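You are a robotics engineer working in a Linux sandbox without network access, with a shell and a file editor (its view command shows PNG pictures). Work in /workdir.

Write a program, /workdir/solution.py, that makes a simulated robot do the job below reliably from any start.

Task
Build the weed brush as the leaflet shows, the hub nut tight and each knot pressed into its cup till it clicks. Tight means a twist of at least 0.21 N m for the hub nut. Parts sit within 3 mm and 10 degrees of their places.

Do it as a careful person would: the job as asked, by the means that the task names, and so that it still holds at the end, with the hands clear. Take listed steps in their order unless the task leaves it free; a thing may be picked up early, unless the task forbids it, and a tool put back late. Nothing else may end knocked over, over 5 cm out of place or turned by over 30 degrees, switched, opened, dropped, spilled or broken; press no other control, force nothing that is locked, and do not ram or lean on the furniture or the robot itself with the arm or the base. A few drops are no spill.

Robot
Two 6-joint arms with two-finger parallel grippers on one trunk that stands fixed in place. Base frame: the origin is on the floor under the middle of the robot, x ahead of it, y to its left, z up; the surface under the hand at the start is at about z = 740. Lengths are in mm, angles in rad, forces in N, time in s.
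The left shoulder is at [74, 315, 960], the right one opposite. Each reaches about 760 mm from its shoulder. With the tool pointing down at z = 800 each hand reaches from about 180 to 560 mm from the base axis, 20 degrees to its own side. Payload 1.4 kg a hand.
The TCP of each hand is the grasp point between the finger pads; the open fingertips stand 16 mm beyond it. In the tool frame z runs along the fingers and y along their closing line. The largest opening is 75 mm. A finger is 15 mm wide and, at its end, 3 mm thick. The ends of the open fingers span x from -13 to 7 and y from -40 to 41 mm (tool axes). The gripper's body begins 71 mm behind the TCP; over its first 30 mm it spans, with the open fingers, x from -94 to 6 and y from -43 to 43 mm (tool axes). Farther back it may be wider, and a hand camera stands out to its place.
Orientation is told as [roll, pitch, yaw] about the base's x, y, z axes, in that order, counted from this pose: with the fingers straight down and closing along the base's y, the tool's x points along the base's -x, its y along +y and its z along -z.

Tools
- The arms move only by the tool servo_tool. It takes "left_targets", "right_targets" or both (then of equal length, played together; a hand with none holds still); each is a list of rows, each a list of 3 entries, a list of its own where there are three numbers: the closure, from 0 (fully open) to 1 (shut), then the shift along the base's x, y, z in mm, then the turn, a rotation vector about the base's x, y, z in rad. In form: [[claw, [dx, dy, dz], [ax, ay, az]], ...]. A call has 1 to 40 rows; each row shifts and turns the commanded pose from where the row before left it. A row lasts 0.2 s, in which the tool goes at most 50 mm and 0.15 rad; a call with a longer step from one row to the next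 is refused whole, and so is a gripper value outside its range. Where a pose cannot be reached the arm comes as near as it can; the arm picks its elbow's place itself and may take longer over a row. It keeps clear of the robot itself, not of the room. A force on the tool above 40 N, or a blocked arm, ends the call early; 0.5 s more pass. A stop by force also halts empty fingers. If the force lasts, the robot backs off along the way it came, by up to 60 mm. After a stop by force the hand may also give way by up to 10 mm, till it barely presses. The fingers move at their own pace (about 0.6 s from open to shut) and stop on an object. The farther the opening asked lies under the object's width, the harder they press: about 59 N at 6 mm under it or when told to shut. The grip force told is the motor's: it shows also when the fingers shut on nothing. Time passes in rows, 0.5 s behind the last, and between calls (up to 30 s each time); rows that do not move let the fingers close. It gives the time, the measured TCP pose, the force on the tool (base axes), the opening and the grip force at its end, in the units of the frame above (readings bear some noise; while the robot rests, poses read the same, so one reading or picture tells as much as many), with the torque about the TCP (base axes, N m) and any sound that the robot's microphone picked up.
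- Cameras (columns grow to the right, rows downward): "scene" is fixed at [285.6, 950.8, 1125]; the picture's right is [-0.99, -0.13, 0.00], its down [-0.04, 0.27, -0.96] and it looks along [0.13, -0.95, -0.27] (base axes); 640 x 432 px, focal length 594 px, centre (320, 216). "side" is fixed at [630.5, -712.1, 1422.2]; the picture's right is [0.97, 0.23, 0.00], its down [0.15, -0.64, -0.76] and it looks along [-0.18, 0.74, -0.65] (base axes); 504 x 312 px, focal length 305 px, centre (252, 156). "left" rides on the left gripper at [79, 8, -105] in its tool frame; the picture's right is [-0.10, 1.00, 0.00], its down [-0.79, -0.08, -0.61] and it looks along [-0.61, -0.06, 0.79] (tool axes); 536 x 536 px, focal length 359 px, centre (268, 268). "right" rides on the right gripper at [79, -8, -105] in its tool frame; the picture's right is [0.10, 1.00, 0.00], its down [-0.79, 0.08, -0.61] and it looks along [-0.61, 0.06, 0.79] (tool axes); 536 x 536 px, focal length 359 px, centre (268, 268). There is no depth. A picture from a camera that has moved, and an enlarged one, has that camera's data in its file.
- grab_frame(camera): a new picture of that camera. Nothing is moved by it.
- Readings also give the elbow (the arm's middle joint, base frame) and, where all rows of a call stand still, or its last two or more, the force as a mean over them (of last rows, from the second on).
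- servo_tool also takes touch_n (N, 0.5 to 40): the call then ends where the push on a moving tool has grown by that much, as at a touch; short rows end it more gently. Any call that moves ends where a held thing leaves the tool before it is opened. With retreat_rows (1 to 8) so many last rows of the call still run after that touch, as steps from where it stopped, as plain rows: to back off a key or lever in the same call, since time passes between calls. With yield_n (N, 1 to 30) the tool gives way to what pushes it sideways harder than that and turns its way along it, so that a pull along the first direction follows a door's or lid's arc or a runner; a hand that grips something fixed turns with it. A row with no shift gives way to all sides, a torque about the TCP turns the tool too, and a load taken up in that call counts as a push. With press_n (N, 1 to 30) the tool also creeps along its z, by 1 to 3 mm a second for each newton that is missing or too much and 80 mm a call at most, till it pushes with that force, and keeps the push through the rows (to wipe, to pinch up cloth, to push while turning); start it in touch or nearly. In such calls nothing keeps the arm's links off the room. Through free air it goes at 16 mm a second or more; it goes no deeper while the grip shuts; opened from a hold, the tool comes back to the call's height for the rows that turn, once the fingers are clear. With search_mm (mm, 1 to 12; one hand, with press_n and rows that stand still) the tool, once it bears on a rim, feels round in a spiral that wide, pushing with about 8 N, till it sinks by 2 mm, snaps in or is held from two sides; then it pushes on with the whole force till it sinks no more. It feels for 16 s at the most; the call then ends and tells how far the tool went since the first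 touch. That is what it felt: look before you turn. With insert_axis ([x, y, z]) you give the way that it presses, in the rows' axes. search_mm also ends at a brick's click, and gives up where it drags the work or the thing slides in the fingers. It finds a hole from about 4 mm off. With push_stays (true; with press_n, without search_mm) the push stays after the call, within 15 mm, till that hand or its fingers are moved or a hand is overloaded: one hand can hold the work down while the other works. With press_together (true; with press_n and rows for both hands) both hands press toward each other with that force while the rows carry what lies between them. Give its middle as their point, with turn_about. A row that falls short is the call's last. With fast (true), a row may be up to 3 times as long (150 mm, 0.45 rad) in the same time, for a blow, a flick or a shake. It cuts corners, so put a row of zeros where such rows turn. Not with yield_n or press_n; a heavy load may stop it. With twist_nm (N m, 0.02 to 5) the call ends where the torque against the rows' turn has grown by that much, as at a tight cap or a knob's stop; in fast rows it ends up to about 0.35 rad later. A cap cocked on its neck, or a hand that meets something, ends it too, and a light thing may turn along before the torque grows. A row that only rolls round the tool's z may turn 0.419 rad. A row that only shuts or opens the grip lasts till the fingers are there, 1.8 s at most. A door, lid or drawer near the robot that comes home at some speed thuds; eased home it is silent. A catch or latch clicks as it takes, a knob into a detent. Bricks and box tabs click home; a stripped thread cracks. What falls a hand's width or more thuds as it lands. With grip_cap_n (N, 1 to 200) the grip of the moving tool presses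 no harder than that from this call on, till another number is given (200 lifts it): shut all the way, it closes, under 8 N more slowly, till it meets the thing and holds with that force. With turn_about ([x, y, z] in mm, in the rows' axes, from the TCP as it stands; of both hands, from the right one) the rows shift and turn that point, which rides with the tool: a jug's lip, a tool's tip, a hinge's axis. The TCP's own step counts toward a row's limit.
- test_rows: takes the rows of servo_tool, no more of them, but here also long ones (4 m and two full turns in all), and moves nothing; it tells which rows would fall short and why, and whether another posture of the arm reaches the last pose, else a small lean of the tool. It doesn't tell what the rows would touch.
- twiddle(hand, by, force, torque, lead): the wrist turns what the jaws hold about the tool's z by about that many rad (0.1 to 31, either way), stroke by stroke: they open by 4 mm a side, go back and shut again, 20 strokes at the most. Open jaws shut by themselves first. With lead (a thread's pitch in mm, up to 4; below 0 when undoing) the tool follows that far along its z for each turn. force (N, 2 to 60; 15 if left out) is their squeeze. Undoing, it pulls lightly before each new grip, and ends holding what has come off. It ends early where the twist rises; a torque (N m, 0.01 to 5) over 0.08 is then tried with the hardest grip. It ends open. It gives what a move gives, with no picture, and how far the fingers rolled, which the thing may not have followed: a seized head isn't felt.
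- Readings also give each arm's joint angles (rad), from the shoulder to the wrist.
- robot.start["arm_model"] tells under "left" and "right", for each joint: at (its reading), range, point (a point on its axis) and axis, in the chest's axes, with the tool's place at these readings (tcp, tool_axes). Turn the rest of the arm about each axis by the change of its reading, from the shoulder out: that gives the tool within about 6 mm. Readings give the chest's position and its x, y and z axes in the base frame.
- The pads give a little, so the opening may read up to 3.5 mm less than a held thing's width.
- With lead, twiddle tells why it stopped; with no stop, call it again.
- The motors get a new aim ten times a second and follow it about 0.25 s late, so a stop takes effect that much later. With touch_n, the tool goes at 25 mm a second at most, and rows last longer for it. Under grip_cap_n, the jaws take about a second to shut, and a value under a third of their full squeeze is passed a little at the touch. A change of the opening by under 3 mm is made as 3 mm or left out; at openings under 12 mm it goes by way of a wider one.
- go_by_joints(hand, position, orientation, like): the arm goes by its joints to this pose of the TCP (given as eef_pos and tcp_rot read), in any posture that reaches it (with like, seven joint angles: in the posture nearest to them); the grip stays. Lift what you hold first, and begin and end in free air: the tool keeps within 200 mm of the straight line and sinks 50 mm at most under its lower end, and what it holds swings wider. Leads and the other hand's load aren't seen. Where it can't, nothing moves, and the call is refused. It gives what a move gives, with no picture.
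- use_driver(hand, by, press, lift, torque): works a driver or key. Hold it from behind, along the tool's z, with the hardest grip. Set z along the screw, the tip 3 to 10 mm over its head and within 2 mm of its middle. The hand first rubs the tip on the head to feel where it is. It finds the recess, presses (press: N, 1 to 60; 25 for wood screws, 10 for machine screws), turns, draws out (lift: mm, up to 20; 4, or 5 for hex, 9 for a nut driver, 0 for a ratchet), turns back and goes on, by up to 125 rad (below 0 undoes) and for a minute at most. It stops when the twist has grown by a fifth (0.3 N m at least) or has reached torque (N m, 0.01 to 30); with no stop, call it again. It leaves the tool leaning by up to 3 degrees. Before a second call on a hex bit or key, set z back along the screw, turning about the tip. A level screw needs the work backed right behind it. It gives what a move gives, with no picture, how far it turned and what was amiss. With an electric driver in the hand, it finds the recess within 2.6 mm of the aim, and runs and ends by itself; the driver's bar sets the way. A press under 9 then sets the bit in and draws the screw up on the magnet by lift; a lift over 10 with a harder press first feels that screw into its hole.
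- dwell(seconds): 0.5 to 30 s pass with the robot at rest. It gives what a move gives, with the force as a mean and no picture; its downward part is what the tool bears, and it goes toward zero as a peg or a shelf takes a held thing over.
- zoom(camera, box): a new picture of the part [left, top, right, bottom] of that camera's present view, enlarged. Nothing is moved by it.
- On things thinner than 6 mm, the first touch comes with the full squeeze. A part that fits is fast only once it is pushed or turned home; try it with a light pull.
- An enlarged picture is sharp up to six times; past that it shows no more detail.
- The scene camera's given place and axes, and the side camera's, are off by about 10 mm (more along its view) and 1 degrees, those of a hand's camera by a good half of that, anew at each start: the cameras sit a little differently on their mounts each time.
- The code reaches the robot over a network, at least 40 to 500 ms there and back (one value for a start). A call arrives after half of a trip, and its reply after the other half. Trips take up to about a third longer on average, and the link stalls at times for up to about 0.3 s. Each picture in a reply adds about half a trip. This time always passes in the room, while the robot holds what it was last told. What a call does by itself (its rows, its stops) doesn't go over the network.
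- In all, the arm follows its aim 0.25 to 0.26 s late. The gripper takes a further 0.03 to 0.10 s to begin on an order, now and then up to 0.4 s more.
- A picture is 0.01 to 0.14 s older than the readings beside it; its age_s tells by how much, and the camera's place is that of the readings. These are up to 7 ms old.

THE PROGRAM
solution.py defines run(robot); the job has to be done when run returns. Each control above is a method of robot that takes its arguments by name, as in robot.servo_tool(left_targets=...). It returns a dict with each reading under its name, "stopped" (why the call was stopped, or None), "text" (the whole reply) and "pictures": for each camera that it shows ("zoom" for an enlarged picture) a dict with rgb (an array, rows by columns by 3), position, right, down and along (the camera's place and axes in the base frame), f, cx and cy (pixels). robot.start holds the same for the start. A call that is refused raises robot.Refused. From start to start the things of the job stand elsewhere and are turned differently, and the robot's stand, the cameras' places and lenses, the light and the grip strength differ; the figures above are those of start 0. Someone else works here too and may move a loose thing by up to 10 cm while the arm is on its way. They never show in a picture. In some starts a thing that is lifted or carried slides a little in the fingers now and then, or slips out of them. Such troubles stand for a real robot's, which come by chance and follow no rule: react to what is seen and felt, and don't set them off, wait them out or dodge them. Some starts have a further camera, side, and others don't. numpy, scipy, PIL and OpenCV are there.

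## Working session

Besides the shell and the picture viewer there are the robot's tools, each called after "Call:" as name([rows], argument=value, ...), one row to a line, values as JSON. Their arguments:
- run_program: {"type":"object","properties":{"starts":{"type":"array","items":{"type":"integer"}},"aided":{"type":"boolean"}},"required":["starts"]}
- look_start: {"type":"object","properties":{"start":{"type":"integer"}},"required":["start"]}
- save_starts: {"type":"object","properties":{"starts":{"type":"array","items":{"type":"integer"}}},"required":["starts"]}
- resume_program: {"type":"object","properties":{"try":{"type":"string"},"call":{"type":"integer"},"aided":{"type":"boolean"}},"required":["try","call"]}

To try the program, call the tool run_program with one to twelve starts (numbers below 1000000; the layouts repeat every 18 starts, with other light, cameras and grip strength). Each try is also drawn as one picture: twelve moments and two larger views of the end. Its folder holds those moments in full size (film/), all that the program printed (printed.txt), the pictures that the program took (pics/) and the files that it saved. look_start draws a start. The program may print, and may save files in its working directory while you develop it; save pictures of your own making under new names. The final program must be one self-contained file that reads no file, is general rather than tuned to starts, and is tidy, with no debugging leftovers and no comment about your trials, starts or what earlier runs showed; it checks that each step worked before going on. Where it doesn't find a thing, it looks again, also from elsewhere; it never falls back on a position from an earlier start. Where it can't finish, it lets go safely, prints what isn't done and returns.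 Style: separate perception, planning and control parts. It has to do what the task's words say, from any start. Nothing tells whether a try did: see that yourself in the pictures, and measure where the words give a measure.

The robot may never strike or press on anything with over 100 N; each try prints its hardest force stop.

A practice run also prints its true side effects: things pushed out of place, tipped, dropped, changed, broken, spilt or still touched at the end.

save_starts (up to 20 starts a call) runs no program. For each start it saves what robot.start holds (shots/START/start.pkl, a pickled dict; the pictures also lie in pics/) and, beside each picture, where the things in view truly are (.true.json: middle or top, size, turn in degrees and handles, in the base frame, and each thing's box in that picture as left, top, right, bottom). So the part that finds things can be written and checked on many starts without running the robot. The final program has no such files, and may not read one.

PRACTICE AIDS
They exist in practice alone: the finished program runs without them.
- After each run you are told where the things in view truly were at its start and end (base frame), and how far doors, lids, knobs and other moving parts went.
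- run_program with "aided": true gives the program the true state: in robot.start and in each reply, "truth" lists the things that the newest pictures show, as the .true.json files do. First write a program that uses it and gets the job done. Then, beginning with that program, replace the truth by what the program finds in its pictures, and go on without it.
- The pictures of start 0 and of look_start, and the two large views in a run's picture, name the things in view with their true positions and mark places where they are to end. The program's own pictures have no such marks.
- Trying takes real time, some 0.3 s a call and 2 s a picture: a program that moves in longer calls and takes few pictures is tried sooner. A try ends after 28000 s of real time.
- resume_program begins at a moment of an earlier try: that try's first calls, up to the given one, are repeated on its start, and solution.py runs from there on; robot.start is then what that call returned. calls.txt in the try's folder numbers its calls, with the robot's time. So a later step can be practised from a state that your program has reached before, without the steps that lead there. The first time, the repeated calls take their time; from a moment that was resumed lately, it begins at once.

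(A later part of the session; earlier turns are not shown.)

```bash
cd /workdir && cat dev/e4.py && cut -c1-220 runs/031_start38/out.txt | head -120
```

```text
from e1 import *
import re
def boundary(robot):
    R=begin(robot); job=Job(R); h=job.hands['left']; L=h.model.linkage; T0=told_tool(robot.start,'left'); rnd=np.random.default_rng(1); out=[]
    def rows(poses):
        r=[]; a=T0
        for b in poses: r.append([0.3,(b[:3,3]-a[:3,3]).tolist(),turn_vector(b[:3,:3]@a[:3,:3].T).tolist()]); a=b
        return r
    while len(out)<700:
        Rm=leaning(rnd.uniform(-np.pi,np.pi),rnd.uniform(0,65)*DEG,rnd.uniform(-np.pi,np.pi))
        y,z=rnd.uniform(-300,420),rnd.choice([rnd.uniform(755,800),rnd.uniform(800,930)])
        xs=np.arange(440,130,-8.); P=pose(Rm,np.c_[xs,0*xs+y,0*xs+z]); ok=L.slack(L.solve(P))>2*DEG
        if ok.sum()<12: continue
        i=ok.argmax(); j=i+np.r_[~ok[i:],True].argmax(); P=P[i:j][:37]
        if len(P)<12 or P[-1,0,3]>330: continue
        mid=L.forward((L.solve(P[0])+L.solve(T0))/2); up=shifted(P[0],[0,0,0])
        try: t=robot.test_rows(left_targets=rows([shifted(mid,[0,0,30]),*P]))['text']
        except robot.Refused as e: t='REFUSED '+str(e)
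        out.append((P,t))
        if len(out)<6: print(t[:700])
    pickle.dump((out,L),open('boundary.pkl','wb'))
def nut(robot):
    job,R=load_job(robot,'029_start38/job_184'); R.n=164; instrument(R)
    name,stroke=plan_strokes(job.bench,job.models); h=job.hands[name]; n,=job.bench.listed('nut'); job.bench.parts.remove(n)
    h.held,h.seat,h.closure=between_pads(n.moved(inverse(h.tool)),NUT_HEAD),NUT_HEAD,1.0; h.strain=np.zeros(6); job.nut_turn=9*(len(stroke)-1)*STROKE_STEP
    def yaw(): return np.degrees(np.arctan2(h.tool[1,1],h.tool[0,1]))
    def rep(tag):
        h.look_closely([n.middle],40); T={t['name']:t for t in R.truth}
        print(tag,'hand',round(yaw(),1),'nut',T['hub nut']['yaw'],'hub',T['drive hub']['yaw'],T['drive hub']['centre'][:2],'Mz',h.reading('moment')[2],'Fz',h.reading('wrist_force')[2])
    def steps(step,push,count):
        h.bear(h.tool,push,speed=0.6); rep(f'PUSH {push} step {step}')
        for _ in range(count):
            h.follow(h.swing_path(nudged(h.tool,np.r_[-step*DEG*UP,0,0,0],h.part.foot)),rest=3,push=push); rep('   step')
        h.bear(h.tool,0,speed=0.6); rep('  unloaded')
    print('stopped',job.turn_nut(h,stroke,1),job.nut_turn/DEG); rep('after stop')
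    job.regrip_nut(h,stroke); rep('regripped')
    steps(5,12,9); steps(-5,12,9); steps(5,8,12); steps(-5,12,6); steps(5,0,9); steps(7,14,5)
def run(robot):
    try: (nut if robot.start['time_s']>1 else boundary)(robot)
    except Exception: traceback.print_exc(file=sys.stdout)
    #165 t=404.1  r[2] p=[455.6, -23.1, 801.1] F=[0.9, 0.3, -0.4] Mz=0.01 w=45.9   
    #166 t=411.2  r[32] p=[455.0, -26.3, 798.9] F=[0.9, 0.4, 0.1] Mz=-0.01 w=45.9   
    #167 t=412.4  r[2] p=[455.3, -25.7, 800.2] F=[1.7, 0.8, 0.6] Mz=0.01 w=28.8   
  take True 28.8 part in tool [ 0.43 -0.19 10.75] [-0.09 -0.   -1.  ]
    #168 t=414.1  r[5] p=[454.6, -25.6, 799.0] F=[-0.1, 0.8, 7.3] Mz=-0.01 w=28.8   
    #169 t=418.3  r[32] p=[456.3, -24.3, 801.1] F=[0.9, 0.5, 0.2] Mz=0.01 w=28.8 {'twist_nm': 0.15} stopped in row 17 (right hand): the torque grew by the amount asked; the commanded pose is now the measured one 
stopped True 2169.0
    #170 zoom right
after stop hand 123.6 nut 177.0 hub -90.0 [455.0, -22.0] Mz 0.01 Fz 0.2
    #171 t=419.8  r[2] p=[456.2, -24.7, 800.0] F=[1.0, 0.8, -0.6] Mz=0.0 w=45.7   
    #172 t=423.8  r[17] p=[455.3, -27.9, 796.1] F=[-0.1, -0.4, -0.4] Mz=0.0 w=45.7   
    #173 t=425.1  r[2] p=[456.6, -26.3, 796.2] F=[0.3, 0.2, 0.0] Mz=0.01 w=28.6   
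  take True 28.6 part in tool [-1.4  -0.12  7.37] [-0.08 -0.01 -1.  ]
    #174 zoom right
regripped hand -119.7 nut 177.0 hub -90.0 [455.0, -22.0] Mz 0.01 Fz 0.0
    #175 t=427.2  r[6] p=[454.7, -26.8, 794.4] F=[0.6, 0.7, 11.7] Mz=0.02 w=28.6   
    #176 zoom right
PUSH 12 step 5 hand -119.5 nut 177.0 hub -90.0 [455.0, -22.0] Mz 0.02 Fz 11.7
    #177 t=429.1  r[5] p=[454.2, -26.3, 794.4] F=[-2.0, -0.9, 12.0] Mz=0.23 w=28.6   
    #178 zoom right
   step hand -122.8 nut 174.0 hub -90.0 [455.0, -22.0] Mz 0.23 Fz 12.0
    #179 t=431.1  r[6] p=[454.1, -25.8, 794.3] F=[0.3, 0.2, 12.3] Mz=0.23 w=28.6   
    #180 zoom right
   step hand -125.9 nut 171.0 hub -90.0 [455.0, -22.0] Mz 0.23 Fz 12.3
    #181 t=433.3  r[6] p=[453.8, -25.3, 794.3] F=[-0.3, -0.6, 11.4] Mz=0.27 w=28.6   
    #182 zoom right
   step hand -128.5 nut 170.0 hub -90.0 [455.0, -22.0] Mz 0.27 Fz 11.4
    #183 t=435.3  r[6] p=[453.8, -25.1, 794.1] F=[-1.9, -1.1, 12.0] Mz=0.39 w=28.6   
    #184 zoom right
   step hand -131.1 nut 169.0 hub -90.0 [455.0, -22.0] Mz 0.39 Fz 12.0
    #185 t=437.4  r[6] p=[454.0, -25.0, 794.1] F=[-0.4, -1.6, 12.2] Mz=0.42 w=28.6   
    #186 zoom right
   step hand -133.4 nut 167.0 hub -91.0 [455.0, -22.0] Mz 0.42 Fz 12.2
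    #187 t=439.5  r[6] p=[454.2, -25.1, 794.1] F=[-1.3, -2.6, 11.5] Mz=0.39 w=28.6   
    #188 zoom right
   step hand -135.5 nut 166.0 hub -91.0 [455.0, -22.0] Mz 0.39 Fz 11.5
    #189 t=441.6  r[6] p=[454.4, -25.6, 794.0] F=[-1.1, -1.4, 11.6] Mz=0.45 w=28.8   
    #190 zoom right
   step hand -137.6 nut 166.0 hub -91.0 [455.0, -22.0] Mz 0.45 Fz 11.6
    #191 t=443.6  r[6] p=[454.4, -25.7, 794.0] F=[0.2, -1.7, 11.8] Mz=0.37 w=28.8   
    #192 zoom right
   step hand -140.1 nut 166.0 hub -91.0 [455.0, -22.0] Mz 0.37 Fz 11.8
    #193 t=445.7  r[6] p=[454.3, -25.7, 793.8] F=[-3.4, -2.5, 12.9] Mz=0.32 w=29.0   
    #194 zoom right
   step hand -142.8 nut 166.0 hub -91.0 [455.0, -22.0] Mz 0.32 Fz 12.9
    #195 t=447.9  r[6] p=[454.7, -24.8, 796.1] F=[0.3, 0.2, 0.1] Mz=0.0 w=29.0   
    #196 zoom right
  unloaded hand -142.7 nut 165.0 hub -91.0 [455.0, -22.0] Mz 0.0 Fz 0.1
    #197 t=449.9  r[6] p=[453.8, -24.7, 794.0] F=[-1.7, -1.2, 12.0] Mz=0.0 w=29.0   
    #198 zoom right
PUSH 12 step -5 hand -142.7 nut 165.0 hub -91.0 [455.0, -22.0] Mz 0.0 Fz 12.0
    #199 t=451.8  r[5] p=[453.3, -24.1, 793.8] F=[0.4, 1.4, 12.6] Mz=-0.28 w=28.8   
    #200 zoom right
   step hand -139.5 nut 166.0 hub -91.0 [455.0, -22.0] Mz -0.28 Fz 12.6
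    #201 t=453.9  r[6] p=[453.3, -24.1, 793.9] F=[-0.1, 0.5, 11.7] Mz=-0.23 w=28.6   
    #202 zoom right
   step hand -136.1 nut 166.0 hub -91.0 [455.0, -22.0] Mz -0.23 Fz 11.7
    #203 t=455.9  r[6] p=[453.0, -24.0, 793.6] F=[-0.1, -0.1, 11.6] Mz=-0.22 w=28.8   
    #204 zoom right
   step hand -132.9 nut 166.0 hub -91.0 [455.0, -22.0] Mz -0.22 Fz 11.6
    #205 t=458.0  r[6] p=[452.5, -24.0, 793.2] F=[-0.9, 0.0, 10.9] Mz=-0.32 w=28.8   
    #206 zoom right
   step hand -130.4 nut 166.0 hub -91.0 [455.0, -22.0] Mz -0.32 Fz 10.9
    #207 t=460.1  r[6] p=[452.3, -23.9, 792.8] F=[-1.0, -0.3, 10.4] Mz=-0.42 w=28.8   
    #208 zoom right
   step hand -128.1 nut 167.0 hub -91.0 [455.0, -22.0] Mz -0.42 Fz 10.4
    #209 t=462.2  r[6] p=[452.4, -23.7, 792.7] F=[0.2, 0.2, 12.3] Mz=-0.33 w=28.8   
    #210 zoom right
   step hand -125.8 nut 169.0 hub -90.0 [455.0, -22.0] Mz -0.33 Fz 12.3
    #211 t=464.3  r[6] p=[452.9, -24.5, 792.5] F=[-0.1, 0.3, 12.2] Mz=-0.26 w=28.8   
    #212 zoom right
   step hand -122.4 nut 172.0 hub -90.0 [455.0, -22.0] Mz -0.26 Fz 12.2
    #213 t=466.3  r[6] p=[452.4, -24.4, 792.3] F=[-0.6, 0.1, 11.6] Mz=-0.19 w=28.8   
    #214 zoom right
   step hand -118.7 nut 175.0 hub -90.0 [455.0, -22.0] Mz -0.19 Fz 11.6
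    #215 t=468.4  r[6] p=[452.3, -24.7, 792.2] F=[0.1, 0.1, 11.4] Mz=-0.1 w=28.8   
    #216 zoom right
   step hand -114.7 nut 179.0 hub -90.0 [455.0, -22.0] Mz -0.1 Fz 11.4
    #217 t=470.5  r[6] p=[453.8, -24.0, 794.3] F=[-0.3, -1.2, -0.4] Mz=0.0 w=28.8   
    #218 zoom right
  unloaded hand -114.8 nut 179.0 hub -90.0 [455.0, -22.0] Mz 0.0 Fz -0.4
    #219 t=472.4  r[5] p=[452.6, -23.6, 793.0] F=[1.8, -0.8, 7.8] Mz=0.02 w=28.8   
    #220 zoom right
PUSH 8 step 5 hand -114.9 nut 179.0 hub -90.0 [455.0, -22.0] Mz 0.02 Fz 7.8
    #221 t=474.3  r[5] p=[452.9, -23.9, 792.7] F=[-1.0, -0.6, 8.4] Mz=0.11 w=28.8   
    #222 zoom right
   step hand -119.0 nut 176.0 hub -90.0 [455.0, -22.0] Mz 0.11 Fz 8.4
    #223 t=476.2  r[5] p=[453.0, -24.0, 792.7] F=[0.4, -1.3, 8.5] Mz=0.2 w=28.8   
    #224 zoom right
   step hand -122.6 nut 173.0 hub -90.0 [455.0, -22.0] Mz 0.2 Fz 8.5
    #225 t=478.2  r[6] p=[453.4, -24.0, 792.6] F=[-0.7, -1.1, 7.8] Mz=0.24 w=28.8   
    #226 zoom right
   step hand -125.8 nut 171.0 hub -90.0 [455.0, -22.0] Mz 0.24 Fz 7.8
    #227 t=480.3  r[6] p=[453.3, -23.8, 792.6] F=[0.4, -0.8, 8.0] Mz=0.29 w=28.8   
    #228 zoom right
   step hand -128.7 nut 170.0 hub -90.0 [455.0, -22.0] Mz 0.29 Fz 8.0
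    #229 t=482.4  r[6] p=[453.4, -23.5, 792.5] F=[0.2, -1.2, 7.7] Mz=0.37 w=28.8   
    #230 zoom right
   step hand -131.3 nut 168.0 hub -91.0 [455.0, -22.0] Mz 0.37 Fz 7.7
    #231 t=484.5  r[6] p=[453.1, -23.5, 792.4] F=[0.0, -1.9, 8.4] Mz=0.44 w=29.0   
    #232 zoom right
   step hand -133.4 nut 166.0 hub -91.0 [455.0, -22.0] Mz 0.44 Fz 8.4
    #233 t=486.5  r[6] p=[453.2, -23.2, 792.5] F=[-1.3, -2.8, 8.5] Mz=0.45 w=29.0   
    #234 zoom right
   step hand -135.5 nut 165.0 hub -91.0 [455.0, -21.0] Mz 0.45 Fz 8.5
    #235 t=488.7  r[6] p=[453.6, -22.3, 792.4] F=[-1.3, -1.7, 8.6] Mz=0.44 w=29.0   
    #236 zoom right
   step hand -137.4 nut 164.0 hub -92.0 [455.0, -20.0] Mz 0.44 Fz 8.6
    #237 t=490.8  r[6] p=[454.1, -22.2, 792.6] F=[-0.4, -1.1, 8.7] Mz=0.47 w=29.0   
    #238 zoom right
   step hand -139.4 nut 163.0 hub -92.0 [456.0, -20.0] Mz 0.47 Fz 8.7
    #239 t=492.9  r[6] p=[454.2, -21.7, 792.9] F=[-1.7, -1.9, 7.7] Mz=0.45 w=29.2   
    #240 zoom right
   step hand -141.4 nut 162.0 hub -92.0 [456.0, -19.0] Mz 0.45 Fz 7.7
    #241 t=494.9  r[6] p=[454.4, -21.3, 793.0] F=[-1.0, -1.4, 7.9] Mz=0.38 w=29.3   
    #242 zoom right
   step hand -144.1 nut 162.0 hub -92.0 [456.0, -19.0] Mz 0.38 Fz 7.9
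    #243 t=497.0  r[6] p=[454.1, -20.7, 793.4] F=[-0.4, -0.1, 8.2] Mz=0.38 w=29.3   
    #244 zoom right
   step hand -147.2 nut 162.0 hub -92.0 [456.0, -19.0] Mz 0.38 Fz 8.2
```

```bash
cd /workdir && grep -v "zoom right" runs/031_start38/out.txt | sed -n '82,200p' | cut -c1-200 | grep -v "^    #.*w=[0-9.]* *$"; grep -v "zoom right" runs/031_start38/out.txt | tail -22 | cut -c1-220
```

```text
   step hand -147.2 nut 162.0 hub -92.0 [456.0, -19.0] Mz 0.38 Fz 8.2
  unloaded hand -147.0 nut 162.0 hub -92.0 [456.0, -19.0] Mz 0.03 Fz 0.1
PUSH 12 step -5 hand -146.9 nut 162.0 hub -92.0 [456.0, -19.0] Mz 0.06 Fz 11.3
   step hand -144.6 nut 162.0 hub -92.0 [456.0, -19.0] Mz -0.33 Fz 11.2
   step hand -142.0 nut 162.0 hub -92.0 [456.0, -19.0] Mz -0.27 Fz 11.6
   step hand -139.2 nut 162.0 hub -92.0 [456.0, -19.0] Mz -0.21 Fz 11.3
   step hand -136.4 nut 163.0 hub -92.0 [456.0, -19.0] Mz -0.25 Fz 11.9
   step hand -134.5 nut 163.0 hub -92.0 [456.0, -19.0] Mz -0.31 Fz 11.0
   step hand -132.8 nut 163.0 hub -92.0 [456.0, -19.0] Mz -0.38 Fz 11.6
  unloaded hand -132.9 nut 163.0 hub -92.0 [456.0, -19.0] Mz 0.01 Fz 0.2
PUSH 0 step 5 hand -132.9 nut 163.0 hub -92.0 [456.0, -19.0] Mz 0.03 Fz 1.0
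   step hand -135.9 nut 163.0 hub -93.0 [455.0, -18.0] Mz 0.32 Fz 0.1
   step hand -138.1 nut 162.0 hub -93.0 [455.0, -18.0] Mz 0.41 Fz 0.3
   step hand -140.3 nut 161.0 hub -94.0 [455.0, -18.0] Mz 0.45 Fz -0.3
   step hand -142.6 nut 161.0 hub -94.0 [455.0, -18.0] Mz 0.44 Fz -0.4
   step hand -145.5 nut 161.0 hub -94.0 [455.0, -18.0] Mz 0.31 Fz 0.5
   step hand -148.6 nut 160.0 hub -94.0 [455.0, -18.0] Mz 0.3 Fz -0.2
   step hand -151.9 nut 160.0 hub -94.0 [455.0, -18.0] Mz 0.28 Fz 0.1
   step hand -155.4 nut 160.0 hub -94.0 [455.0, -18.0] Mz 0.24 Fz 0.9
   step hand -158.1 nut 160.0 hub -94.0 [455.0, -18.0] Mz 0.34 Fz 0.0
  unloaded hand -157.9 nut 160.0 hub -94.0 [455.0, -18.0] Mz 0.01 Fz 0.3
PUSH 14 step 7 hand -157.9 nut 160.0 hub -94.0 [455.0, -18.0] Mz -0.01 Fz 13.6
   step hand -161.4 nut 160.0 hub -94.0 [455.0, -18.0] Mz 0.53 Fz 14.1
   step hand -166.9 nut 152.0 hub -102.0 [454.0, -7.0] Mz 0.23 Fz 8.2
    #291 t=553.7  r[33] p=[348.8, -114.1, 795.6] F=[-0.1, 1.1, 1.8] Mz=-0.1 w=30.1  stopped in row 27 (right hand): the force on the tool passed its limit at 40 N (the readings are from after the stop
Traceback (most recent call last):
  File "/workdir/dev/e4.py", line 39, in run
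    try: (nut if robot.start['time_s']>1 else boundary)(robot)
         ~~~~~~~~~~~~~~~~~~~~~~~~~~~~~~~~~~~~~~~~~~~~~~^^^^^^^
  File "/workdir/dev/e4.py", line 37, in nut
    steps(5,12,9); steps(-5,12,9); steps(5,8,12); steps(-5,12,6); steps(5,0,9); steps(7,14,5)
                                                                                ~~~~~^^^^^^^^
  File "/workdir/dev/e4.py", line 33, in steps
    h.follow(h.swing_path(nudged(h.tool,np.r_[-step*DEG*UP,0,0,0],h.part.foot)),rest=3,push=push); rep('   step')
    ~~~~~~~~^^^^^^^^^^^^^^^^^^^^^^^^^^^^^^^^^^^^^^^^^^^^^^^^^^^^^^^^^^^^^^^^^^^^^^^^^^^^^^^^^^^^^
  File "/workdir/dev/lib.py", line 2030, in follow
    stopped = self.play(self.rows(aims, speed) + self.still(rest), **options)
  File "/workdir/dev/lib.py", line 1987, in play
    raise Trouble(f"the {self.name} hand was stopped: {stopped}")
lib.Trouble: the right hand was stopped: it cannot go as far
    #285 t=539.1  r[6] p=[453.1, -18.4, 793.3] F=[0.6, 0.5, 13.6] Mz=-0.01 w=29.2   
PUSH 14 step 7 hand -157.9 nut 160.0 hub -94.0 [455.0, -18.0] Mz -0.01 Fz 13.6
    #287 t=541.2  r[6] p=[453.7, -19.1, 793.1] F=[-0.9, -0.3, 14.1] Mz=0.53 w=29.3   
   step hand -161.4 nut 160.0 hub -94.0 [455.0, -18.0] Mz 0.53 Fz 14.1
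    #289 t=547.4  r[27] p=[453.7, -8.5, 801.1] F=[-0.7, -0.2, 8.2] Mz=0.23 w=29.2   
   step hand -166.9 nut 152.0 hub -102.0 [454.0, -7.0] Mz 0.23 Fz 8.2
    #291 t=553.7  r[33] p=[348.8, -114.1, 795.6] F=[-0.1, 1.1, 1.8] Mz=-0.1 w=30.1  stopped in row 27 (right hand): the force on the tool passed its limit at 40 N (the readings are from after the stop); the commanded pos
Traceback (most recent call last):
  File "/workdir/dev/e4.py", line 39, in run
    try: (nut if robot.start['time_s']>1 else boundary)(robot)
         ~~~~~~~~~~~~~~~~~~~~~~~~~~~~~~~~~~~~~~~~~~~~~~^^^^^^^
  File "/workdir/dev/e4.py", line 37, in nut
    steps(5,12,9); steps(-5,12,9); steps(5,8,12); steps(-5,12,6); steps(5,0,9); steps(7,14,5)
                                                                                ~~~~~^^^^^^^^
  File "/workdir/dev/e4.py", line 33, in steps
    h.follow(h.swing_path(nudged(h.tool,np.r_[-step*DEG*UP,0,0,0],h.part.foot)),rest=3,push=push); rep('   step')
    ~~~~~~~~^^^^^^^^^^^^^^^^^^^^^^^^^^^^^^^^^^^^^^^^^^^^^^^^^^^^^^^^^^^^^^^^^^^^^^^^^^^^^^^^^^^^^
  File "/workdir/dev/lib.py", line 2030, in follow
    stopped = self.play(self.rows(aims, speed) + self.still(rest), **options)
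  File "/workdir/dev/lib.py", line 1987, in play
    raise Trouble(f"the {self.name} hand was stopped: {stopped}")
lib.Trouble: the right hand was stopped: it cannot go as far
```

```bash
cd /workdir && cat src/10_base.py src/15_bench.py
```

```text
"""Builds the weed brush: drive hub, hub nut, then six white, six brown and six black knots.

The file has five parts: geometry, perception, planning, control and the job itself.
Lengths are in mm and angles in rad. Poses are 4 x 4 matrices in the base frame.
"""
import copy
import functools
import itertools
from dataclasses import dataclass, replace

import cv2
import numpy as np
from scipy import ndimage
from scipy.optimize import least_squares, minimize
from scipy.spatial.distance import cdist
from scipy.spatial.transform import Rotation

# ======================================================================================
# Geometry: the parts' dimensions, poses and the arms' kinematics
# ======================================================================================

DEG = np.pi / 180
UP = np.array([0.0, 0.0, 1.0])
HANDS = ("left", "right")
SIDE = {"left": 1.0, "right": -1.0}

BOARD_Z = 749.0
BOARD_THICKNESS = 9.0
CUP_TOP = 22.0           # over the board
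CUP_HEIGHT = 13.0
CUP_DEPTH = 11.5
HUB_DEPTH = 12.5         # of the seated hub's foot under the cups' rims
HEXAGON_HEIGHT = 10.0    # over the seated hub's foot
THREAD_LENGTH = 8.0      # that the nut travels
THREAD_PITCH = 1.25
NUT_DEPTH = 7.5          # that the nut slides down the spindle before it meets the thread
CUP_RADIUS = 12.6
DISC_RADIUS = 118.0
SPINDLE_TOP = 40.0       # over the board
_angles = np.r_[np.arange(6) * 60 + 30, np.arange(12) * 30] * DEG
_radii = np.r_[[56.0] * 6, [101.0] * 12]
CUPS = np.c_[_radii * np.cos(_angles), _radii * np.sin(_angles), np.zeros(18)]
CUP_COLOURS = ["white"] * 6 + ["brown", "black"] * 6

# The board's frame has its origin over the spindle, level with the cups' rims; x points to the leaflet.
RACK_THICKNESS = 12.0
RACKS = np.array([[-35.4, side * 251.0, RACK_THICKNESS - CUP_TOP] for side in (1, -1)])
RACK_HALF = np.array([78.0, 74.0])
HOLES = np.array([rack + [x, y, 0] for rack in RACKS for x in (-60, 0, 60) for y in (-56, 0, 56)])
MARKS = np.r_[CUPS, HOLES]
BOARD_LOW, BOARD_HIGH = np.array([-180.0, -425.0]), np.array([128.0, 425.0])

PEG = np.array([88.0, 88.0])

# Outlines of the parts, which are all round: (height over the foot, radius).
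OUTLINES = {"knot": np.array([[0, 7], [24, 7], [61, 12.5]]),
            "hub": np.array([[0, 22], [15, 22.0]]),
            "nut": np.array([[0, 15], [21, 15.0]])}
COLOURS = ("white", "brown", "black")
COUNTS = {"hub": 1, "nut": 1, "knot": len(CUPS)}

FULL_OPENING = 75.0
FINGER_TIP = 16.0        # beyond the TCP
BACKLASH = 0.1 * DEG


def unit(v):
    v = np.asarray(v, float)
    return v / np.maximum(np.linalg.norm(v, axis=-1, keepdims=True), 1e-9)


def turn(vector):
    """Rotation matrix of a rotation vector."""
    return Rotation.from_rotvec(vector).as_matrix()


def turn_vector(matrix):
    return Rotation.from_matrix(matrix).as_rotvec()


def turn_between(first, second):
    """The angles between poses' orientations."""
    return np.arccos(np.clip(((first[..., :3, :3] * second[..., :3, :3]).sum((-1, -2)) - 1) / 2, -1, 1))


def about(axis, angle):
    """Rotation matrices about the x, y or z axis (0, 1, 2) for an array of angles."""
    angle = np.asarray(angle, float)
    i, j = (axis + 1) % 3, (axis + 2) % 3
    matrix = np.zeros(angle.shape + (3, 3))
    matrix[..., axis, axis] = 1
    matrix[..., i, i] = matrix[..., j, j] = np.cos(angle)
    matrix[..., j, i] = np.sin(angle)
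    matrix[..., i, j] = -np.sin(angle)
    return matrix


def pose(rotation, position):
    rotation, position = np.asarray(rotation, float), np.asarray(position, float)
    shape = np.broadcast_shapes(rotation.shape[:-2], position.shape[:-1])
    matrix = np.zeros(shape + (4, 4))
    matrix[..., :3, :3], matrix[..., :3, 3], matrix[..., 3, 3] = rotation, position, 1
    return matrix


def inverse(matrix):
    return np.linalg.inv(matrix)


def carry(matrix, points):
    """Points given in a frame, expressed in that frame's parent."""
    return np.asarray(points, float) @ matrix[:3, :3].T + matrix[:3, 3]


def shifted(matrix, shift):
    matrix = matrix.copy()
    matrix[..., :3, 3] += shift
    return matrix


def nudged(matrix, step, pivot):
    """A pose turned by step[:3] about a pivot and shifted by step[3:]."""
    rotation = turn(step[:3])
    return pose(rotation, pivot - rotation @ pivot + step[3:]) @ matrix


def across(axis):
    """Two unit vectors square to an axis and to each other."""
    first = unit(np.cross(axis, UP if abs(axis[2]) < 0.9 else [1.0, 0.0, 0.0]))
    return first, np.cross(axis, first)


def wrap(angle, period=2 * np.pi):
    return (angle + period / 2) % period - period / 2


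def leaning(heading, lean=0.0, roll=0.0, tip=0.0):
    """Tool orientation: fingers down, leant toward a heading, tipped sideways and rolled."""
    return about(2, heading) @ about(1, np.pi - np.asarray(lean)) @ about(0, tip) @ about(2, roll)


class Linkage:
    """Closed-form kinematics of an arm.

    The angles are: heading, shoulder, elbow, wrist pitch, wrist tip and roll.
    """

    def __init__(self, model, chest):
        point = np.array(model["point"]) + chest
        axis, at = np.array(model["axis"]), model["at"]
        self.base = np.array([point[0, 0], point[0, 1], point[1, 2]])
        self.shoulder = np.linalg.norm((point[1] - point[0])[:2])
        self.upper = np.linalg.norm(point[3] - point[1])
        forearm = point[4] - point[3]
        self.fore = np.linalg.norm(forearm)
        self.bend = at[1] + at[3] - np.arccos(forearm[2] / self.fore)
        to_axis = point[5] - point[4]
        link = to_axis - unit(axis[5]) * (to_axis @ unit(axis[5]))
        self.wrist = np.linalg.norm(link)
        self.hand = np.array(model["tool_axes"]) @ (model["tcp"] + chest - point[4] - link)
        ranges = np.array(model["range"])[[0, 1, 3, 4, 5, 6]]
        ranges[0] = np.sort(ranges[0] * axis[0, 2])
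        ranges[2, 0] = self.bend
        ranges[4] -= ranges[4].mean()
        self.low, self.high = ranges.T

    def _plane(self, q):
        """Elbow, wrist and flange as (out, up) in the arm's plane."""
        slopes = [q[..., 1], q[..., 1] + q[..., 2] - self.bend, q[..., 1:4].sum(-1)]
        steps = [length * np.stack([np.sin(slope), np.cos(slope)], -1)
                 for length, slope in zip((self.upper, self.fore, self.wrist), slopes)]
        return np.cumsum(steps, axis=0) + [self.shoulder, 0]

    def joints_at(self, q):
        """Places of the elbow, the wrist and the flange."""
        plane = self._plane(q)
        out = plane[..., 0]
        return self.base + np.stack([out * np.cos(q[..., 0]), out * np.sin(q[..., 0]), plane[..., 1]], -1)

    def forward(self, q):
        rotation = about(2, q[..., 0]) @ about(1, q[..., 1:4].sum(-1)) @ about(0, q[..., 4]) @ about(2, q[..., 5])
        return pose(rotation, self.joints_at(q)[2] + rotation @ self.hand)

    def solve(self, tool):
        """Angles for tool poses; a pose out of reach gets an elbow angle under its range."""
        rotation = tool[..., :3, :3]
        flange = tool[..., :3, 3] - rotation @ self.hand - self.base
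        heading = np.arctan2(flange[..., 1], flange[..., 0])
        local = about(2, -heading) @ rotation
        slope = np.arctan2(local[..., 0, 2], local[..., 2, 2]) % (2 * np.pi)
        out = np.hypot(flange[..., 0], flange[..., 1]) - self.shoulder - self.wrist * np.sin(slope)
        up = flange[..., 2] - self.wrist * np.cos(slope)
        cosine = (out ** 2 + up ** 2 - self.upper ** 2 - self.fore ** 2) / (2 * self.upper * self.fore)
        knee = np.arccos(np.clip(cosine, -1, 1))
        shoulder = np.arctan2(out, up) - np.arctan2(self.fore * np.sin(knee), self.upper + self.fore * np.cos(knee))
        elbow = knee + self.bend
        return np.stack([heading, shoulder, elbow - np.maximum(cosine - 1, 0), slope - shoulder - elbow,
                         -np.arcsin(np.clip(local[..., 1, 2], -1, 1)),
                         np.arctan2(local[..., 1, 0], local[..., 1, 1])], -1)

    def slack(self, q):
        """Distance of the tightest joint from its end; a nearly straight elbow counts as an end."""
        spare = np.array([0, 0, 0.3, 0, 0.3, 0])
        return np.minimum(q - self.low - spare, self.high - q - spare).min(-1)

    def loads(self, q):
        """Gravity's lever on each joint, in arm lengths, about its usual value."""
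        elbow, wrist, flange = self._plane(q)[..., 0]
        slope = q[..., 1:4].sum(-1)
        mass = about(1, slope) @ about(0, q[..., 4]) @ about(2, q[..., 5]) @ (self.hand * [1, 1, 0.5])
        hand = flange + mass[..., 0]
        zero = np.zeros_like(hand)
        return np.stack([zero, (elbow + wrist + hand) / 1000 - 1, (wrist + hand - 2 * elbow) / 500 - 1,
                         (hand - wrist) / 150, -np.cos(slope) * mass[..., 1] / 80, zero], -1)


class ArmModel:
    """An arm's true pose from its readings: the trunk's tilt, joint offsets, sag and the camera's mount."""

    def __init__(self, hand, start):
        self.hand = hand
        self.linkage = Linkage(start["arm_model"][hand], np.array(start["chest position"]))
        self.told_mount = inverse(told_tool(start, hand)) @ told_camera(start["pictures"][hand])
        self.mount = self.told_mount.copy()
        self.stand = np.eye(4)
        self.offset, self.sag, self.shift = np.zeros(6), np.zeros(6), np.zeros(3)
        self.heading, self.backlash = self.linkage.solve(told_tool(start, hand))[0], 0.0

    def note(self, told):
        """Keeps track of the backlash of the upright joint, which gravity does not take up."""
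        heading = self.linkage.solve(told)[0]
        self.heading, self.backlash = heading, np.clip(self.backlash + heading - self.heading, -BACKLASH, BACKLASH)

    def angles_at(self, told):
        """The joints' readings at a told tool pose, less the backlash."""
        return self.linkage.solve(told) - self.backlash * np.eye(6)[0]

    def true_tool(self, told):
        linkage = self.linkage
        drift = 100 * (linkage.solve(shifted(linkage.forward(told), self.shift / 100)) - told)
        return self.stand @ linkage.forward(told + drift + self.offset + self.sag * linkage.loads(told))

    def rough_angles(self, tool):
        true = self.linkage.solve(shifted(inverse(self.stand) @ tool, -self.shift)) - self.offset
        return true - self.sag * self.linkage.loads(true)

    def angles_for(self, tool):
        """The readings at which the tool truly has this pose."""
        aim = tool
        for _ in range(3):
            miss = (tool - self.true_tool(self.rough_angles(aim)))[..., :3, 3]
            aim = shifted(aim, np.clip(miss, -3, 3))
        return self.rough_angles(aim)

    def slack(self, tool):
        return self.linkage.slack(self.rough_angles(tool))

    def heading_to(self, point):
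        return np.arctan2(point[1] - self.linkage.base[1], point[0] - self.linkage.base[0])


def told_tool(reply, hand):
    rotation = Rotation.from_euler("xyz", reply[hand + "_tcp_rot"]).as_matrix()
    return pose(rotation @ np.diag([-1.0, 1.0, -1.0]), reply[hand + "_eef_pos"])


def told_camera(picture):
    u, _, v = np.linalg.svd(np.array([picture["right"], picture["down"], picture["along"]]).T)
    return pose(u @ v, picture["position"])


def poses_between(first, second, count):
    """Poses along the straight line and the shortest turn from one pose to another."""
    share = np.linspace(0, 1, count)[:, None]
    rotation = turn(share * turn_vector(second[:3, :3] @ first[:3, :3].T)) @ first[:3, :3]
    return pose(rotation, first[:3, 3] + share * (second[:3, 3] - first[:3, 3]))



# ---- the parts and the bench as solids -----------------------------------------------

def corner_distance(*gaps):
    """Signed distance to a solid, from the signed gaps to its faces along square directions."""
    return np.sqrt(sum(np.maximum(gap, 0) ** 2 for gap in gaps)) + np.minimum(functools.reduce(np.maximum, gaps), 0)


def round_distance(shape, foot, axis, points):
    """Signed distance of points from a round part."""
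    heights, radii = OUTLINES[shape].T
    offset = points - foot
    height = offset @ axis
    radius = np.sqrt(np.maximum((offset ** 2).sum(-1) - height ** 2, 0))
    return corner_distance(radius - np.interp(height, heights, radii), abs(height - heights[-1] / 2) - heights[-1] / 2)


@dataclass(eq=False)
class Part:
    """A part where it was last seen. Its axis runs from its foot (a knot's ferrule) to its head."""
    shape: str
    foot: np.ndarray
    axis: np.ndarray
    colour: str = ""
    corner: np.ndarray = None    # the hub: direction of a corner of its hexagon
    fitted: bool = False
    clearness: float = 0.0       # with which it last showed
    failures: int = 0
    tried: tuple = ()            # tool poses from which the fingers did not get it
    tones: tuple = ()            # a knot: its colour against the wood's, in each picture

    @property
    def name(self):
        return f"{self.colour} {self.shape}".strip()

    @property
    def length(self):
        return OUTLINES[self.shape][-1, 0]

    @property
    def middle(self):
        return self.at(self.length / 2)

    def at(self, height):
        return self.foot + np.multiply.outer(height, self.axis)

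    def distance(self, points):
        return round_distance(self.shape, self.foot, self.axis, points)

    def surface(self, step=8.0, around=10):
        """Points on the part's side."""
        heights = np.linspace(0, self.length, int(np.ceil(self.length / step)) + 1)
        angles = np.arange(around) * 2 * np.pi / around
        ring = np.c_[np.cos(angles), np.sin(angles)] @ np.array(across(self.axis))
        radii = np.interp(heights, *OUTLINES[self.shape].T)
        return (self.at(heights)[:, None] + radii[:, None, None] * ring).reshape(-1, 3)

    def moved(self, motion):
        """A copy that a rigid motion has carried along."""
        corner = None if self.corner is None else motion[:3, :3] @ self.corner
        return replace(self, foot=carry(motion, self.foot), axis=motion[:3, :3] @ self.axis, corner=corner)


class Bench:
    """The board and the disc as they stand, and the parts that are not in a hand."""

    def __init__(self, board):
        self.board, self.disc = board, board.copy()
        self.parts = []

    @property
    def marks(self):
        return np.r_[carry(self.disc, CUPS), carry(self.board, HOLES)]

    def listed(self, shape):
        return [part for part in self.parts if part.shape == shape]

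    def free_cups(self, colour):
        feet = [knot.foot for knot in self.listed("knot") if knot.fitted]
        return [cup for cup, place in enumerate(carry(self.disc, CUPS))
                if CUP_COLOURS[cup] == colour and all(np.linalg.norm(foot - place) > 25 for foot in feet)]

    def move_disc(self, motion):
        """Notes a motion of the disc, and with it of the parts that are fitted."""
        self.disc = motion @ self.disc
        self.parts = [part.moved(motion) if part.fitted else part for part in self.parts]

    def on_board(self, points):
        """Points in the board's axes: x, y and the height over the board."""
        local = carry(inverse(self.board), points)
        return local[..., 0], local[..., 1], local[..., 2] + CUP_TOP

    def ground(self, points):
        """Signed distance from the table and the board."""
        x, y, z = self.on_board(points)
        middle, half = (BOARD_HIGH + BOARD_LOW) / 2, (BOARD_HIGH - BOARD_LOW) / 2
        return np.minimum(z + BOARD_THICKNESS, corner_distance(abs(x - middle[0]) - half[0], abs(y) - half[1], z))

    def fixture(self, points):
        """Signed distance from the racks, the pegs and the disc with its cups and spindle."""
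        x, y, z = self.on_board(points)
        rack = corner_distance(abs(x - RACKS[0, 0]) - RACK_HALF[0], abs(abs(y) - RACKS[0, 1]) - RACK_HALF[1],
                               z - RACK_THICKNESS)
        peg = corner_distance(np.hypot(abs(x) - PEG[0], abs(y) - PEG[1]) - 4, z - 11)
        local = carry(inverse(self.disc), points)
        radius, angle = np.hypot(local[..., 0], local[..., 1]), np.arctan2(local[..., 1], local[..., 0])
        inner = radius < 78.5
        ring = np.where(inner, 56.0, 101.0)
        apart = np.where(inner, wrap(angle - np.pi / 6, np.pi / 3), wrap(angle, np.pi / 6))
        to_cup = np.sqrt(np.maximum(radius ** 2 + ring ** 2 - 2 * radius * ring * np.cos(apart), 0))
        return functools.reduce(np.minimum, [
            rack, peg, corner_distance(radius - DISC_RADIUS, z - CUP_TOP + CUP_HEIGHT),
            corner_distance(to_cup - CUP_RADIUS, z - CUP_TOP), corner_distance(radius - 9, z - SPINDLE_TOP)])

    def surroundings(self, points):
        """Distance from the leaflet, from whatever lies beyond the board's ends, and from the robot's trunk."""
        x, y, z = self.on_board(points)
        leaflet = corner_distance((145 + 0.45 * z - x) / 1.1, abs(y) - 260, z - 260)
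        beyond = corner_distance(455 + 0.15 * z - abs(y), z - 130)
        trunk = corner_distance(points[..., 0] - 166, abs(points[..., 1]) - 430, abs(points[..., 2] - 831) - 36)
        return functools.reduce(np.minimum, [leaflet, beyond, trunk])

    def support(self, points):
        """Signed distance from all that a part can rest on."""
        return np.minimum(self.ground(points), self.fixture(points))

    def level(self, points):
        """Height of the flat surface under points: the table, the board, a rack or the disc."""
        x, y, z = self.on_board(points)
        board = (x > BOARD_LOW[0]) & (x < BOARD_HIGH[0]) & (abs(y) < BOARD_HIGH[1])
        rack = (abs(x - RACKS[0, 0]) < RACK_HALF[0]) & (abs(abs(y) - RACKS[0, 1]) < RACK_HALF[1])
        return BOARD_Z + np.select([np.hypot(x, y) < DISC_RADIUS, rack, board],
                                   [CUP_TOP - CUP_HEIGHT + 1, RACK_THICKNESS, 0], -BOARD_THICKNESS)

    def others(self, points, parts=None, reach=25.0):
        """Signed distance from some or all of the parts, up to a reach."""
        flat = points.reshape(-1, 3)
        distance = np.full(len(flat), reach)
        low, high = flat.min(0), flat.max(0)
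        for part in self.parts if parts is None else parts:
            middle, radius = part.middle, part.length / 2 + 22 + reach
            if (middle + radius > low).all() and (middle - radius < high).all():
                near = np.flatnonzero(((flat - middle) ** 2).sum(1) < radius ** 2)
                distance[near] = np.minimum(distance[near], part.distance(flat[near]))
        return distance.reshape(points.shape[:-1])
```

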